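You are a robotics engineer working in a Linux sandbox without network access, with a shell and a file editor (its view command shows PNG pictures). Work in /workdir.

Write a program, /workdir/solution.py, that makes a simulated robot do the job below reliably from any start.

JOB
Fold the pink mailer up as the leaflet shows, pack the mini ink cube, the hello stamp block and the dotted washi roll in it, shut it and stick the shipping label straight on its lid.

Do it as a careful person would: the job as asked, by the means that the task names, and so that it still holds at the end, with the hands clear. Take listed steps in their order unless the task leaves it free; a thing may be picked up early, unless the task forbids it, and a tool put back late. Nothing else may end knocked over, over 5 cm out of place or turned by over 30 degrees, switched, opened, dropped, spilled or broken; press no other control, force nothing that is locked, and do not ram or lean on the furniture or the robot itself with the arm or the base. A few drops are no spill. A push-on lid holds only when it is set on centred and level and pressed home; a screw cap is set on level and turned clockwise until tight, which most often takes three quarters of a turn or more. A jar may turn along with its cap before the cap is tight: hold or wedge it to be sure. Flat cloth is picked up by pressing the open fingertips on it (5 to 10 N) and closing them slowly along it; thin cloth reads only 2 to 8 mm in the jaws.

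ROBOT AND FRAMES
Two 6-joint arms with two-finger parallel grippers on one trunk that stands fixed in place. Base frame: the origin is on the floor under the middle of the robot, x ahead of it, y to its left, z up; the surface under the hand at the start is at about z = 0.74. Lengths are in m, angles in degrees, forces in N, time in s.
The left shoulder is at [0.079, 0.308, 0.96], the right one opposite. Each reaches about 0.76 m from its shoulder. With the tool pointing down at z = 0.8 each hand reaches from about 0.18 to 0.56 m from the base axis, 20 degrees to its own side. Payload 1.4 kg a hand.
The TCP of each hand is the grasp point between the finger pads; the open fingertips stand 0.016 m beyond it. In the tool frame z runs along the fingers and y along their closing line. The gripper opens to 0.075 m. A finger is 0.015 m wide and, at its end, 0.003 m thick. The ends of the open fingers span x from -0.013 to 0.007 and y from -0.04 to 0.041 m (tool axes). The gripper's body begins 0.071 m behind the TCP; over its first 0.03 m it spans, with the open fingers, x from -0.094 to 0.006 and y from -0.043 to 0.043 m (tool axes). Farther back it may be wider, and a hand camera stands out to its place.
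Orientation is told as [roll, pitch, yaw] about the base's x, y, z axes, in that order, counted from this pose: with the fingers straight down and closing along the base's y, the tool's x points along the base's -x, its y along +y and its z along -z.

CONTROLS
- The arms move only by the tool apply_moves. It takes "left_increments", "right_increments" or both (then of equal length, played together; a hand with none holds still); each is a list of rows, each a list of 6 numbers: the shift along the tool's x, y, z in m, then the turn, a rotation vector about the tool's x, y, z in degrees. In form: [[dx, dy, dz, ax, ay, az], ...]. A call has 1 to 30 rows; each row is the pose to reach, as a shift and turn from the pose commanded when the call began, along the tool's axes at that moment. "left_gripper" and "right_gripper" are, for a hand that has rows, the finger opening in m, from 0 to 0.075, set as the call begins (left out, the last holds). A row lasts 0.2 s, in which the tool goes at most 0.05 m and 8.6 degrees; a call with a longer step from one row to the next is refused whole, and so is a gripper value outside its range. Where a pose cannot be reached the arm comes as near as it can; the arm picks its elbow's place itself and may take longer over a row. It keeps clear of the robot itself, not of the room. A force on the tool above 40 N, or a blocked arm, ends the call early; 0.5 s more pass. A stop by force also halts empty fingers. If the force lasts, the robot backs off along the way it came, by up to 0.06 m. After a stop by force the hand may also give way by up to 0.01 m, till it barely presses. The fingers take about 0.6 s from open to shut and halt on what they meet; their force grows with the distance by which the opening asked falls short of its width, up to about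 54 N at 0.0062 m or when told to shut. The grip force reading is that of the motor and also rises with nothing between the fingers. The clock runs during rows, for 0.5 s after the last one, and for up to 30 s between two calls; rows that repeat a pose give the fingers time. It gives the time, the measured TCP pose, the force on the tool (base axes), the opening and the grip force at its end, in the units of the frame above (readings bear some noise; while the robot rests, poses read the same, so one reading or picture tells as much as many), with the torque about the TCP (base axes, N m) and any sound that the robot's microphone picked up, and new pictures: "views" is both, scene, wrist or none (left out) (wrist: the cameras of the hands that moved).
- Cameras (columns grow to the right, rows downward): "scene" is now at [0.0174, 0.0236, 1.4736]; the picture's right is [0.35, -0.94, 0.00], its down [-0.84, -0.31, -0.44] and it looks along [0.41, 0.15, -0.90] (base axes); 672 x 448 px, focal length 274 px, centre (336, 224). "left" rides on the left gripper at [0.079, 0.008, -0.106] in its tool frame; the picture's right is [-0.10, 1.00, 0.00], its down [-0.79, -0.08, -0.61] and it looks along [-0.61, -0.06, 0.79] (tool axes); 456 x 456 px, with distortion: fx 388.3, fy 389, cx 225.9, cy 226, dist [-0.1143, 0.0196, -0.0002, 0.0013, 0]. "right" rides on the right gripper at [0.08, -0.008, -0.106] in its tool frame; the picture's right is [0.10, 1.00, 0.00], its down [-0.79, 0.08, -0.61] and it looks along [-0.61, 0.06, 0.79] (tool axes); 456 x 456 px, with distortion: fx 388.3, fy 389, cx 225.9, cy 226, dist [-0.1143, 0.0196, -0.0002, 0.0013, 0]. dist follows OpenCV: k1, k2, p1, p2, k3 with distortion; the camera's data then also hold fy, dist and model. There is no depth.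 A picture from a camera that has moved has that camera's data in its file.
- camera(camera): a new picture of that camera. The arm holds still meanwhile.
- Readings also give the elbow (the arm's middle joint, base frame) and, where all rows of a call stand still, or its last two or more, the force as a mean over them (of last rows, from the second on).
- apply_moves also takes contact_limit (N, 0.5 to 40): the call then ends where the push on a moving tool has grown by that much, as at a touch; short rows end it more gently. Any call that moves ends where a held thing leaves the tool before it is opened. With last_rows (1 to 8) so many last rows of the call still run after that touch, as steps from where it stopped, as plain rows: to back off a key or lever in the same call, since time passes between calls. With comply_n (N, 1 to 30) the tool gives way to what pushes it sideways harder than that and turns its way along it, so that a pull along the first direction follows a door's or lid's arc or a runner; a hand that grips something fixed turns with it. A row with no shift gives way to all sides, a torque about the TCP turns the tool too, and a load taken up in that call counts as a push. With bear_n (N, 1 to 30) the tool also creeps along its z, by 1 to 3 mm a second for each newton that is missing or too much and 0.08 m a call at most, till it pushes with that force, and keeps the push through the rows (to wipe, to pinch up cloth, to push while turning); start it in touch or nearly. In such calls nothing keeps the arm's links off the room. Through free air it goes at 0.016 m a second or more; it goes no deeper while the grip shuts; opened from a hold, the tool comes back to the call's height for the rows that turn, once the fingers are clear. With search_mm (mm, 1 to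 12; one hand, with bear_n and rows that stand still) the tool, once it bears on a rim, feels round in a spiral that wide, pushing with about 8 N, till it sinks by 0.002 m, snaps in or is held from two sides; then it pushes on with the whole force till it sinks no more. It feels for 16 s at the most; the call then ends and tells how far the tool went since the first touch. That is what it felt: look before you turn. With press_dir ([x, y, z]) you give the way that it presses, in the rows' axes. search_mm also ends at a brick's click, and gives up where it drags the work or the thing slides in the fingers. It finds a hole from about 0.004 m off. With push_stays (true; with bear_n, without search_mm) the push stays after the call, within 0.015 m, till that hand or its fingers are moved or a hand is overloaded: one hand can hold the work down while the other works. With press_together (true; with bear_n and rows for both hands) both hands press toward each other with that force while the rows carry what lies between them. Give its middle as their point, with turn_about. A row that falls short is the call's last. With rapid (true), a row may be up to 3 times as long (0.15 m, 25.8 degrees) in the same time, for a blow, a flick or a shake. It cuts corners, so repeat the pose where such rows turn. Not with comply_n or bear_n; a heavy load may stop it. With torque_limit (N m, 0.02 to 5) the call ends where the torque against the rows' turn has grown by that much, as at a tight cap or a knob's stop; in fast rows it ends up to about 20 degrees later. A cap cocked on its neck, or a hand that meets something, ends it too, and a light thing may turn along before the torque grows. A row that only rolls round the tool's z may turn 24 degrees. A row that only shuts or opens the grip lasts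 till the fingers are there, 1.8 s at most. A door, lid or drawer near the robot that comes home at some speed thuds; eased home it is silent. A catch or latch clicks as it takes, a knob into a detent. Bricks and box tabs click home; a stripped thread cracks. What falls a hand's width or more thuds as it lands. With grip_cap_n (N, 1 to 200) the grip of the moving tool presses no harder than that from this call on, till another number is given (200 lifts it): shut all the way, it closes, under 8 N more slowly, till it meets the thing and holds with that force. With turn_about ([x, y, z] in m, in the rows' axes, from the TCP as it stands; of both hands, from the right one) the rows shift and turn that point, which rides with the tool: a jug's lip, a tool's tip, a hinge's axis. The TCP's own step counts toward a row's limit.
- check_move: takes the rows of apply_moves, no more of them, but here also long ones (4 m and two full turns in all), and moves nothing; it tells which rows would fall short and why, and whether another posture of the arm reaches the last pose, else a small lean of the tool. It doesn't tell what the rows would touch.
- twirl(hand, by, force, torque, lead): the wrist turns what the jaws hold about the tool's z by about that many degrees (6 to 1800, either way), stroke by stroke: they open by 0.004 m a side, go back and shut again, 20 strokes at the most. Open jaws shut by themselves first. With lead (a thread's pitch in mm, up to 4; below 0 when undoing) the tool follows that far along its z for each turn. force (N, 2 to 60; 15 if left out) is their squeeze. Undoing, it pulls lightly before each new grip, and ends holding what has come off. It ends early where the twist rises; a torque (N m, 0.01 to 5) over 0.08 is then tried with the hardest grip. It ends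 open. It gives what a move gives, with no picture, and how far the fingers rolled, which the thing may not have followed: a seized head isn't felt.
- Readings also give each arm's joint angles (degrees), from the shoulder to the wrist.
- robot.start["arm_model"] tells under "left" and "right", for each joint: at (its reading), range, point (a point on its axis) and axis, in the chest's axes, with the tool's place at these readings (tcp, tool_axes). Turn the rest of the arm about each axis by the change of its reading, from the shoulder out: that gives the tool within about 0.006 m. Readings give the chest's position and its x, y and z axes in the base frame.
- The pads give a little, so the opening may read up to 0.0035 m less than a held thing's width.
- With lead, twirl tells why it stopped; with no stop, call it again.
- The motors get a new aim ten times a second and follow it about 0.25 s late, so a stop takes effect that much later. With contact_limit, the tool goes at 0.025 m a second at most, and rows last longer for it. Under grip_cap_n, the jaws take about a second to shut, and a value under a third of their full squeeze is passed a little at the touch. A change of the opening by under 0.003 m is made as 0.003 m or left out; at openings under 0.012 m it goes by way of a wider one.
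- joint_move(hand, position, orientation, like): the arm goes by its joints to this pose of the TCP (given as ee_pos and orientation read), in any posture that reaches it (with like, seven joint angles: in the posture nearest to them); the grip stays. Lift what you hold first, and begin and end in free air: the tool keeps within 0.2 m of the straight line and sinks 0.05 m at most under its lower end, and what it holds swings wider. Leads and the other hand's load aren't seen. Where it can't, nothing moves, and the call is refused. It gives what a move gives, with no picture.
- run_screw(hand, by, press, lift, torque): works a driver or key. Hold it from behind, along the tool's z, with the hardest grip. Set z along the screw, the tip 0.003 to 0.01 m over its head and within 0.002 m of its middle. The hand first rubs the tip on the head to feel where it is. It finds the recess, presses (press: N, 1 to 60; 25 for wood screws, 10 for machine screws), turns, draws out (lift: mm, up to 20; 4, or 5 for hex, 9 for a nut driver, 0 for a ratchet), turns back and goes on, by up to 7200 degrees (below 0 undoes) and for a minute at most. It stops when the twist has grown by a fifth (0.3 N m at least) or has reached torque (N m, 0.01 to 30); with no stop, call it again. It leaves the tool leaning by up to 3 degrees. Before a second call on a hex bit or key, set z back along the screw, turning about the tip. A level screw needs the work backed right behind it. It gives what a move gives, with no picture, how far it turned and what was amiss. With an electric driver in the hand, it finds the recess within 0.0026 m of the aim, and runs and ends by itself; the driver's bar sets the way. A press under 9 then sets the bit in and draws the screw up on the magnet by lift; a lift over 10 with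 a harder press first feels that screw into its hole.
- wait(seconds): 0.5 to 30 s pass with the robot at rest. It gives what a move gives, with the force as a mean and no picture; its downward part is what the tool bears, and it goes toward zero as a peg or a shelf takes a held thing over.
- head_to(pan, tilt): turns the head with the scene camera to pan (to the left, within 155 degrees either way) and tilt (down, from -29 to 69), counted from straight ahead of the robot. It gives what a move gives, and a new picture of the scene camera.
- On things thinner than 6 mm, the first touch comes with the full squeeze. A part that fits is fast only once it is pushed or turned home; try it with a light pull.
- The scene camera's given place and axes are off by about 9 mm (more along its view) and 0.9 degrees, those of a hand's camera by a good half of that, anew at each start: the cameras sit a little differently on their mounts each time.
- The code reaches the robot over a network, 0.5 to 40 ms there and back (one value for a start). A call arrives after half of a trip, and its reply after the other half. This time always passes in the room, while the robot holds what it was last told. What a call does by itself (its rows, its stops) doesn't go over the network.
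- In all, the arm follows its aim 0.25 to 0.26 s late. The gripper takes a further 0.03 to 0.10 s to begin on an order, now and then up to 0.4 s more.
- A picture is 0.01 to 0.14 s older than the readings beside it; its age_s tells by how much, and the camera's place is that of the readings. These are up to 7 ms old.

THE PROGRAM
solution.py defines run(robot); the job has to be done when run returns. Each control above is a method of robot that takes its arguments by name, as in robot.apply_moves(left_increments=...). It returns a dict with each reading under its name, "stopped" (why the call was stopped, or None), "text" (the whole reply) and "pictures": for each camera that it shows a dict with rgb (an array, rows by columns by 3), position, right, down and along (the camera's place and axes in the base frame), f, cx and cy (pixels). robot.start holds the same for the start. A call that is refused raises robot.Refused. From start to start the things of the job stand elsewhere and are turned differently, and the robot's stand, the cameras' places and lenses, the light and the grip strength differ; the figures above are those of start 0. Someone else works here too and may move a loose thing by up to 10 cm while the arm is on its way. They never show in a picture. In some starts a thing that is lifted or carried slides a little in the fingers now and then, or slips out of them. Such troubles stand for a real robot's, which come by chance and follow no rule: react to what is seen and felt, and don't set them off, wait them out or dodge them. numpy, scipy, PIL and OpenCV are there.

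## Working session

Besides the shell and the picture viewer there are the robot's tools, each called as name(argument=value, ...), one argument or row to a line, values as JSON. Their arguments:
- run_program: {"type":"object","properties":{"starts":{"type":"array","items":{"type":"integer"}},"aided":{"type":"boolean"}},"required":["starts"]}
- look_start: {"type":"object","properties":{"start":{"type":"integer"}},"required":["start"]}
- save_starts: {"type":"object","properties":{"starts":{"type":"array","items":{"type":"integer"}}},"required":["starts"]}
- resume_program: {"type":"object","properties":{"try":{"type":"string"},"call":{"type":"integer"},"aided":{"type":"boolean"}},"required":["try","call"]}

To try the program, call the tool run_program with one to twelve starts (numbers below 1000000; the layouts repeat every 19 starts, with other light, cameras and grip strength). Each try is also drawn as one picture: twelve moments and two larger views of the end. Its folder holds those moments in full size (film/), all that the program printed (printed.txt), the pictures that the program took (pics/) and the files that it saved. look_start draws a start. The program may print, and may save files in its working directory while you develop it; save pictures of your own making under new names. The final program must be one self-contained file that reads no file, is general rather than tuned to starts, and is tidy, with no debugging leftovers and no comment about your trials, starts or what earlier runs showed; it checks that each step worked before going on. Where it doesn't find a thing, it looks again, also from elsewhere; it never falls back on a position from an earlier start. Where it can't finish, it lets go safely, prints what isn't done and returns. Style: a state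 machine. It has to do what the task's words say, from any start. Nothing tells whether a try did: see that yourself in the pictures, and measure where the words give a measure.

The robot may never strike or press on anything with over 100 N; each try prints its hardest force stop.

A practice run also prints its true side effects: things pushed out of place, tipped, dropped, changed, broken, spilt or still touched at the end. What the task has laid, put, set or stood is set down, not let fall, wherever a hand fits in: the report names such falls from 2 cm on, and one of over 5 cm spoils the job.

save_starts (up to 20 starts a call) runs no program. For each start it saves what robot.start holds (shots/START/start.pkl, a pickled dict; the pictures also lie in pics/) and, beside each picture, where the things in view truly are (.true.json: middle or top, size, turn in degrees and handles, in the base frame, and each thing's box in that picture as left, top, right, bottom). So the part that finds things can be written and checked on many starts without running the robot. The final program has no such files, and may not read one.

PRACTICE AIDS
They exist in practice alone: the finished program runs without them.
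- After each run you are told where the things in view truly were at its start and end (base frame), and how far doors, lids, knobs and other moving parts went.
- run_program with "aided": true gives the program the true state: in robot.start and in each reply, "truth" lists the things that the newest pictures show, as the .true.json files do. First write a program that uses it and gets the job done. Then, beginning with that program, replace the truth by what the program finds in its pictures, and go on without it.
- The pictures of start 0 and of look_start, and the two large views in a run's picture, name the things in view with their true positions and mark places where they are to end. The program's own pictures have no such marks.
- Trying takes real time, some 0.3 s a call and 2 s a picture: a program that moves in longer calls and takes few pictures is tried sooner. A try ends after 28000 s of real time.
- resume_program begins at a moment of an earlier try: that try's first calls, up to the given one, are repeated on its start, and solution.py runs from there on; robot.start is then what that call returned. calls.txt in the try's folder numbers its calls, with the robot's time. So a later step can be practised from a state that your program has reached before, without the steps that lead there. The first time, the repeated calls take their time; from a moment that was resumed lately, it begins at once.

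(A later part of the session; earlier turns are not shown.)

resume_program(
  try="080_start103",
  call=668,
  aided=true,
)

```text
start 103: the program ran to its end; ended at 1059 s after 100 calls; force stops 0; side effects: km box right roll is still touched; picture: runs/081_start103/film.png
truly, at the start (base frame, m): pink mailer middle [0.293, -0.016, 0.75], turned -90.0 degrees; mini ink cube middle [0.407, 0.316, 0.758], turned -170.0 degrees; pink mailer inside top [0.297, -0.016, 0.752], turned -90.0 degrees; hello stamp block middle [0.334, 0.298, 0.758], turned -136.0 degrees; dotted washi roll middle [0.516, 0.162, 0.757], turned -178.0 degrees; shipping label middle [0.383, -0.331, 0.824], turned -90.0 degrees; pink mailer right outer wall middle [0.293, -0.126, 0.75], turned to 0.0 degrees (shut 90.0, open 0.0); pink mailer left inner wall middle [0.292, 0.153, 0.75], turned to -0.0 degrees (shut 90.0, open 0.0); pink mailer right front ear middle [0.216, -0.118, 0.75], turned to -0.0 degrees (shut 90.0, open 0.0); pink mailer front wall middle [0.215, -0.016, 0.75], turned to 0.0 degrees (shut 90.0, open 0.0); pink mailer left wall top middle [0.292, 0.124, 0.75], turned to -0.0 degrees (shut 90.0, open 0.0); pink mailer right wall top middle [0.293, -0.156, 0.75], turned to -0.0 degrees (shut 90.0, open 0.0); pink mailer left back ear middle [0.369, 0.087, 0.75], turned to 0.0 degrees (shut 90.0, open 0.0); pink mailer left outer wall middle [0.292, 0.094, 0.75], turned to 0.0 degrees (shut 90.0, open 0.0); pink mailer right back ear middle [0.369, -0.118, 0.75], turned to 0.0 degrees (shut 90.0, open 0.0); pink mailer back wall middle [0.371, -0.016, 0.75], turned to -0.0 degrees (shut 90.0, open 0.0)
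truly, at the end (base frame, m): pink mailer middle [0.424, -0.008, 0.75], turned -111.0 degrees; mini ink cube middle [0.409, 0.023, 0.761], turned 159.0 degrees; hello stamp block middle [0.397, -0.029, 0.761], turned 159.0 degrees; shipping label middle [0.384, -0.331, 0.824], turned -90.0 degrees; pink mailer right lid wing middle [0.397, -0.074, 0.818], turned to 92.4 degrees (shut 90.0, open 0.0); pink mailer right wall top middle [0.395, -0.083, 0.804], turned to 86.6 degrees (shut 90.0, open 0.0); pink mailer right outer wall middle [0.394, -0.086, 0.777], turned to 89.7 degrees (shut 90.0, open 0.0); pink mailer right inner wall middle [0.396, -0.079, 0.778], turned to 92.6 degrees (shut 90.0, open 0.0); pink mailer right front ear middle [0.368, -0.073, 0.775], turned to 89.5 degrees (shut 90.0, open 0.0); pink mailer lid middle [0.434, -0.012, 0.833], turned to 52.7 degrees (shut 90.0, open 0.0); green project mat middle [0.368, -0.015, 0.744], turned -90.0 degrees; pink mailer tuck flap middle [0.375, 0.01, 0.859], turned to 45.0 degrees (shut 90.0, open 0.0); pink mailer front wall middle [0.376, 0.01, 0.777], turned to 90.6 degrees (shut 90.0, open 0.0); pink mailer left lid wing middle [0.448, 0.059, 0.818], turned to 91.9 degrees (shut 90.0, open 0.0); pink mailer left wall top middle [0.452, 0.067, 0.804], turned to 79.8 degrees (shut 90.0, open 0.0); pink mailer left inner wall middle [0.451, 0.063, 0.779], turned to 99.3 degrees (shut 90.0, open 0.0)
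truly, parts that move: pink mailer right outer wall turns from 90 (shut) to 0 (open) degrees: 0 at the start, 0 to 90.5 on the way, 89.7 at the end; pink mailer left inner wall turns from 90 (shut) to 0 (open) degrees: -0 at the start, -0 to 99.3 on the way, 99.3 at the end; pink mailer right front ear turns from 90 (shut) to 0 (open) degrees: -0 at the start, -0 to 90.1 on the way, 89.5 at the end; pink mailer front wall turns from 90 (shut) to 0 (open) degrees: 0 at the start, 0 to 91.5 on the way, 90.6 at the end; pink mailer left wall top turns from 90 (shut) to 0 (open) degrees: -0 at the start, -0 to 79.8 on the way, 79.8 at the end; pink mailer right wall top turns from 90 (shut) to 0 (open) degrees: -0 at the start, -0 to 86.6 on the way, 86.6 at the end; pink mailer left back ear turns from 90 (shut) to 0 (open) degrees: 0 at the start, 0 to 89.5 on the way, 89.5 at the end; pink mailer left outer wall turns from 90 (shut) to 0 (open) degrees: 0 at the start, 0 to 89.6 on the way, 89.6 at the end
shut: the lid does not stay shut
shut: the lid does not stay shut
```

```bash
cd /workdir && grep -E 'steer|open_lid|press_lid|look lrs|!!|==' runs/081_start103/log.txt | sed -E 's/ (teal|tan|purple|rbe|rfe|ro|lo):[^ ]+//g;s/shut\///; s/ (l[otifbw]e?|r[otifbw]e?|front|back)=[^ ]+//g' | cut -c1-125 | head -50; grep 'call 694' runs/079_start103/log.txt | cut -c1-400
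```

```text
== 668 take_label left f0 t=0
== 668 shut left f0 t=0
[671] look lrs box [366.2  -8.4  -0.1] T370,-12,0 agr 0.93 193/48/346 lid=54(53) flap=47(47)
[676] open_lid l[-10 43 129] e[-2.6 1 -0.3] F[1 -0 -0] g0.8 front:92 back:89 lid:4 flap:46 lw:90 rw:92 :T371,-11,-1 z1 t0
[677] open_lid l[-9 96 127] e[-1.4 -0.9 -2.1] F[-0 1 1] g0.8 :T371,-11,-1
[680] look lrs box [370.4  -8.1  -0.5] T371,-11,-1 agr 0.89 83/36/350 lid=3(4) flap=47~4
[684] steer_lid l[38 -3 198] e[-2.9 2.3 -2.1] F[1 -0 -0] g35.7
[688] steer_lid l[4 -1 146] e[-12.9 4.2 -6.3] F[3 -1 -5] g35.9 back:90 lid:30 flap:78
[689] steer_lid l[-5 0 133] e[-20 5.6 -13.6] F[3 -0 -4] g35.9 back:89 lid:39 flap:83
[690] steer_lid l[-19 0 118] e[-17.6 5.5 -13.5] F[4 -0 -3] g35.9 front:91 back:88 lid:52 flap:81
[691] steer_lid l[-20 -0 117] e[-17.9 5.2 -13.9] F[5 -0 -4] g35.9 back:90 :T372,-11,-1
[692] steer_lid l[-20 -0 117] e[-18 5.2 -14.1] F[5 -0 -4] g35.9 
[693] steer_lid l[-20 0 117] e[-18.2 5.6 -14.7] F[6 0 -5] g36.1 
[694] steer_lid l[-30 -0 97] e[-15.6 5.3 -17.5] F[6 1 -2] g36.1 lid:65 flap:83
[695] steer_lid l[-30 0 97] e[-15.5 5.5 -17.6] F[7 1 -3] g36.1 
[696] steer_lid l[-19 9 99] e[-4.6 14.7 -15.2] F[5 -0 -3] g35.9 back:91 flap:64 :T388,-8,-7
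[697] steer_lid l[-11 12 95] e[11 17 -5.7] F[1 -0 -1] g35.7 lid:68 flap:59 :T401,-9,-11
[698] steer_lid l[-19 9 82] e[8.1 14 -4 ] F[0 -0 -0] g35.7 lid:73
[699] steer_lid l[-26 6 66] e[6.1 11.2 -2.3] F[1 -1 -1] g35.7 lid:78
[700] steer_lid l[-41 2 64] e[-2.7 7 -7.7] F[-1 0 -1] g35.9 back:93 lid:82 flap:51 :T402,-9,-11
[701] press_lid l[-52 5 59] e[-5.8 10.2 -10.6] F[-0 0 -0] g51.9 back:91 lid:80 :T405,-10,-11
[702] press_lid l[-92 43 4] e[-43.4 48.5 -47.6] F[-1 2 1] g51.7 lid:44 :T406,-10,-11
[704] press_lid l[-60 6 33] e[-11.3 11.6 -19.2] F[-2 2 8] g51.9 lid:39 :T407,-10,-11
[705] press_lid l[-48 -6 90] e[0.6 -0.4 -1.6] F[-1 1 1] g51.9 lid:36 flap:50
[712] look lrs box [404.5  -5.9 -10.9] T406,-10,-11 agr 0.89 118/44/336 lid=39(33) flap=48~3(50)
!! shut: the lid does not stay shut
== 712 shut left f1 t=992.7
[732] open_lid l[-8 43 125] e[-0.5 0.8 -4.5] F[-0 1 1] g0.0 front:90 lid:3 flap:48 lw:92 rt:86 ri:93 :T408,-9,-12
[733] open_lid l[-7 97 129] e[0.2 0.2 -0.6] F[-0 -0 0] g0.0 
[736] look lrs box [406.6  -5.5 -12.4] T408,-9,-12 agr 0.90 73/54/270 lid=3(3) flap=47~5
[740] steer_lid l[39 -5 199] e[-0.7 0.2 -0.9] F[0 0 0] g35.9 
[744] steer_lid l[0 -1 141] e[-16 3.9 -10.1] F[3 -1 -4] g36.1 front:90 back:90 lid:33 flap:77
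[745] steer_lid l[-7 -1 133] e[-22 4.7 -14.4] F[3 -0 -4] g36.1 back:89 lid:40 flap:80
[746] steer_lid l[-23 -0 112] e[-21.3 5.3 -19 ] F[3 0 -2] g36.1 front:91 lid:55 flap:78
[747] steer_lid l[-23 0 112] e[-21.6 5.4 -19.5] F[4 0 -2] g36.1 
[748] steer_lid l[-31 0 98] e[-17.1 5.8 -17.1] F[5 0 -3] g36.1 lid:65
[749] steer_lid l[-31 1 97] e[-17 5.9 -17.3] F[6 0 -3] g36.1 
[750] steer_lid l[-31 1 98] e[-16.5 6.2 -17.1] F[7 0 -4] g36.1 :T409,-9,-13
[751] steer_lid l[-30 2 98] e[-15.8 7.2 -16.8] F[7 -0 -4] g36.1
[752] steer_lid l[-24 11 89] e[-1.8 16.1 -11.7] F[5 -1 -2] g36.1 back:90 lid:70 flap:77 :T420,-8,-19
[753] steer_lid l[-23 11 81] e[3.7 16.8 -5.5] F[5 -2 -2] g36.1 back:89 lid:76 rt:87 :T424,-8,-21
[754] steer_lid l[-25 11 70] e[7.4 16.7 2.2] F[6 -3 -4] g36.1 lid:81 flap:75
[755] steer_lid l[-42 1 64] e[-3.8 6.3 -7.6] F[-1 -0 -1] g36.1 back:93 lid:82 flap:51
[756] press_lid l[-44 1 62] e[1.9 6.2 -7.2] F[-2 1 1] g52.3 lid:81
[757] press_lid l[-48 -0 53] e[0.4 5.2 1 ] F[1 -1 -16] g52.3 back:91 lid:87 flap:30
[759] press_lid l[-44 -3 54] e[4 2.1 2.6] F[-0 -1 -1] g52.1 lid:86 flap:40
[760] press_lid l[-47 -5 90] e[1.8 0.8 -1.7] F[-1 0 1] g52.1 lid:64 flap:45
[767] look lrs box [421.4  -3.9 -20.6] T424,-8,-21 agr 0.94 141/97/311 lid=53(53) flap=48(45)
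!! shut: the lid does not stay shut
== 767 END shut t=1058.4
  call 694 apply_moves {'left hand out of reach, approached as far as the arm can': 'row 1 (row 1: the arm would meet the other arm; short by 0.013 m and 2.0 degrees)'}
```

```bash
cd /workdir && dev/py - <<'E'
from ed import *
redef("def steer_lid(",'''def steer_lid(hand, softness):
    """Brings the lid down with the fingers apart: one tip bends the flap in behind the front wall, then the other
    bears on the lid. At first the lid gives way to the push on the flap, the more the softer its crease has become."""
    gap, hinge = 44, on("back", (LID_HINGE, 0, CARD / 2), back=90)

    def stage(lid, flap, reach, *moments):
        point, crease = (on("flap", (FLAP_HINGE + x, 0, 0), back=90, lid=lid, flap=flap) for x in (reach, 0))
        return (over_lid(point, np.interp(lid, (20, 60), (22, 38)), -gap / 2),
                np.insert(force_for((point - hinge)[::2], (point - crease)[::2], moments), 1, 0))

    start = hand.tracker.angles["lid"]
    poses, pushes = zip(*(stage(start + softness * give, *rest) for give, *rest in (
        (0, 46, 36, 0, 0), (7, 55, 37, 50, 24), (11, 65, 37, 80, 45), (12, 78, 37, 90, 70), (12, 92, 37, 90, 100))))
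    hand.approach(shifted(poses[0], vec(0, 90, 25)), gap)
    hand.go(shifted(poses[0], vec(4, 0, 14)))
    hand.settle()
    hand.stroke(poses, pushes, 35)
    extra = 0.0
    for lid, *rest in ((15, 106, 36, 110, 110), (30, 113, 35, 125, 110), (42, 115, 35, 135, 110), (53, 115, 35, 145, 110),
                       (63, 115, 34, 155, 110), (71, 110, 33, 170, 100)):
        pose, push = stage(max(lid, start + 12 * softness), *rest)
        goal = tip = (place(pose, (6, -gap / 2, 0)) - hinge) * (1, 0, 1)
        for _ in range(4):
            hand.stroke([pose, pose], [push - extra * unit(tip)] * 2, 35)
            tip = goal + hand.miss() * (1, 0, 1)
            short = norm(tip) - norm(goal)
            extra = np.clip(extra + 0.25 * short, -0.5, 2.5)
            if short < 2.5:
                break
        require(short < 6, "the tuck flap does not bend in")
    hand.go(on_lid(76) @ frame((0, 26 - gap / 2, 0)), push=-3 * EZ)
''')
sub("LID_HINGE + 74, 0, 0","LID_HINGE + 67, 0, 0")
sub('''            steer_lid(hand)
''','''            steer_lid(hand, (1, 2, 2.6, 1.6)[self.failures])
''')
sub("(31, 90)), 0, 12, inward=0.15)","(31, 90)), 0, 17, inward=0.15)")
E
dev/py dev/build.py dev from=79.103:616 fail=1
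```

```text
(no output)
```

resume_program(
  try="079_start103",
  call=616,
  aided=true,
)

```text
start 103: the program ran to its end; ended at 976 s after 74 calls; force stops 0; side effects: km label is still touched; km box flap is still touched; picture: runs/082_start103/film.png
truly, at the start (base frame, m): pink mailer middle [0.293, -0.016, 0.75], turned -90.0 degrees; mini ink cube middle [0.407, 0.316, 0.758], turned -170.0 degrees; pink mailer inside top [0.297, -0.016, 0.752], turned -90.0 degrees; hello stamp block middle [0.334, 0.298, 0.758], turned -136.0 degrees; dotted washi roll middle [0.516, 0.162, 0.757], turned -178.0 degrees; shipping label middle [0.383, -0.331, 0.824], turned -90.0 degrees; pink mailer right outer wall middle [0.293, -0.126, 0.75], turned to 0.0 degrees (shut 90.0, open 0.0); pink mailer left inner wall middle [0.292, 0.153, 0.75], turned to -0.0 degrees (shut 90.0, open 0.0); pink mailer right front ear middle [0.216, -0.118, 0.75], turned to -0.0 degrees (shut 90.0, open 0.0); pink mailer front wall middle [0.215, -0.016, 0.75], turned to 0.0 degrees (shut 90.0, open 0.0); pink mailer left wall top middle [0.292, 0.124, 0.75], turned to -0.0 degrees (shut 90.0, open 0.0); pink mailer right wall top middle [0.293, -0.156, 0.75], turned to -0.0 degrees (shut 90.0, open 0.0); pink mailer left back ear middle [0.369, 0.087, 0.75], turned to 0.0 degrees (shut 90.0, open 0.0); pink mailer left outer wall middle [0.292, 0.094, 0.75], turned to 0.0 degrees (shut 90.0, open 0.0); pink mailer right back ear middle [0.369, -0.118, 0.75], turned to 0.0 degrees (shut 90.0, open 0.0); pink mailer back wall middle [0.371, -0.016, 0.75], turned to -0.0 degrees (shut 90.0, open 0.0)
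truly, at the end (base frame, m): pink mailer middle [0.356, 0.135, 0.75], turned -81.0 degrees; mini ink cube middle [0.329, 0.156, 0.761], turned -170.0 degrees; pink mailer inside top [0.36, 0.136, 0.752], turned -81.0 degrees; hello stamp block middle [0.344, 0.098, 0.761], turned -169.0 degrees; dotted washi roll middle [0.381, 0.145, 0.76], turned -162.0 degrees; shipping label middle [0.362, 0.042, 0.849], turned -82.0 degrees; pink mailer left lid wing middle [0.355, 0.207, 0.839], turned to 91.8 degrees (shut 90.0, open 0.0); pink mailer right lid wing middle [0.377, 0.066, 0.839], turned to 92.4 degrees (shut 90.0, open 0.0); pink mailer right wall top middle [0.368, 0.056, 0.804], turned to 79.9 degrees (shut 90.0, open 0.0); pink mailer left wall top middle [0.343, 0.214, 0.804], turned to 79.8 degrees (shut 90.0, open 0.0); pink mailer tuck flap middle [0.338, 0.132, 0.885], turned to 77.6 degrees (shut 90.0, open 0.0); pink mailer right front ear middle [0.339, 0.051, 0.776], turned to 89.4 degrees (shut 90.0, open 0.0); pink mailer right inner wall middle [0.367, 0.06, 0.779], turned to 99.2 degrees (shut 90.0, open 0.0); pink mailer right outer wall middle [0.368, 0.053, 0.777], turned to 89.6 degrees (shut 90.0, open 0.0); pink mailer left inner wall middle [0.344, 0.211, 0.779], turned to 99.3 degrees (shut 90.0, open 0.0); pink mailer lid middle [0.383, 0.139, 0.848], turned to 28.1 degrees (shut 90.0, open 0.0)
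truly, parts that move: pink mailer right outer wall turns from 90 (shut) to 0 (open) degrees: 0 at the start, 0 to 90.5 on the way, 89.6 at the end; pink mailer left inner wall turns from 90 (shut) to 0 (open) degrees: -0 at the start, -0 to 99.3 on the way, 99.3 at the end; pink mailer right front ear turns from 90 (shut) to 0 (open) degrees: -0 at the start, -0 to 90 on the way, 89.4 at the end; pink mailer front wall turns from 90 (shut) to 0 (open) degrees: 0 at the start, 0 to 89.5 on the way, 89.5 at the end; pink mailer left wall top turns from 90 (shut) to 0 (open) degrees: -0 at the start, -0 to 79.8 on the way, 79.8 at the end; pink mailer right wall top turns from 90 (shut) to 0 (open) degrees: -0 at the start, -0 to 79.9 on the way, 79.9 at the end; pink mailer left back ear turns from 90 (shut) to 0 (open) degrees: 0 at the start, 0 to 0 on the way, 0 at the end; pink mailer left outer wall turns from 90 (shut) to 0 (open) degrees: 0 at the start, 0 to 89.6 on the way, 89.6 at the end
lay_label: the mailer does not look as expected
```

```bash
cd /workdir && grep -E 'steer|open_lid|press_lid|!!|==|call' runs/082_start103/log.txt | sed -E 's/ (teal|tan|purple|rbe|rfe|ro|lo):[^ ]+//g;s/shut\///; s/ (l[otifbw]e?|r[otifbw]e?|front|back)=[^ ]+//g' | cut -c1-135 | head -30
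```

```text
== 616 shut left f0 t=0
[635] steer_lid l[53 -4 205] e[-0.1 0.8 -0.5] F[0 0 0] g44.3
[639] steer_lid l[17 -6 161] e[1.4 -0.3 4.7] F[1 -1 -4] g44.3 back:91 lid:12 flap:82
[640] steer_lid l[15 -6 147] e[1.9 -0.7 2.6] F[1 -0 -4] g44.3 lid:15 flap:102
[641] steer_lid l[5 -5 131] e[7.1 -0.2 4.9] F[1 -0 -4] g44.3 lid:17 flap:116
[642] steer_lid l[-5 -6 117] e[7.9 -0.4 6.3] F[1 -0 -3] g40.5 back:93 lid:28 flap:122
[643] steer_lid l[-8 -6 105] e[11.9 -0.5 9.1] F[-0 0 -2] g44.3 back:92 lid:33 flap:118
  call 644 apply_moves {'stopped': 'stopped in row 4 (left hand): the held thing left the tool; the commanded pose is now the measured 
[645] steer_lid l[-11 -7 93] e[13.1 -1.2 11.3] F[0 0 -2] g44.3 lid:40 flap:116 :T370,-11,0
  call 646 apply_moves {'stopped': 'stopped in row 3 (left hand): the held thing left the tool; the commanded pose is now the measured 
[647] steer_lid l[-11 -8 88] e[16.3 -2.5 18.5] F[2 -1 -5] g44.7 lid:42 flap:115 :T369,-11,0
[648] steer_lid l[-1 -10 92] e[33.9 -4.3 23.1] F[-4 -1 -6] g45.1 lid:32 flap:121
[649] press_lid l[-5 -9 89] e[34.4 -3.2 20.9] F[-4 -1 -5] g53.6 lid:33 flap:99 rw:92 :T368,-11,1
  call 650 apply_moves {'stopped': 'stopped in row 2 (left hand): the held thing left the tool; the commanded pose is now the measured 
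[651] press_lid l[-7 -10 80] e[34.1 -5 28.1] F[-2 -3 -20] g53.8 lid:34 flap:68 :T367,-11,1
[653] press_lid l[-2 -11 84] e[39.1 -6.1 32.5] F[-3 -3 -7] g52.5 front:90 lid:32 flap:70
  call 654 apply_moves {'stopped': 'stopped in row 4 (left hand): the held thing left the tool; the commanded pose is now the measured 
[655] press_lid l[-27 -10 103] e[14.6 -4.4 11.3] F[-1 -0 -2] g51.4 lid:31 flap:51 :T351,-10,2
== 662 take_label left f0 t=940.6
== 677 lay_label right f0 t=964.4
  call 684 apply_moves {'right hand out of reach, approached as far as the arm can': 'row 1 (row 1: the arm would meet the other arm; s
!! lay_label: the mailer does not look as expected
== 689 END lay_label t=974.1
```

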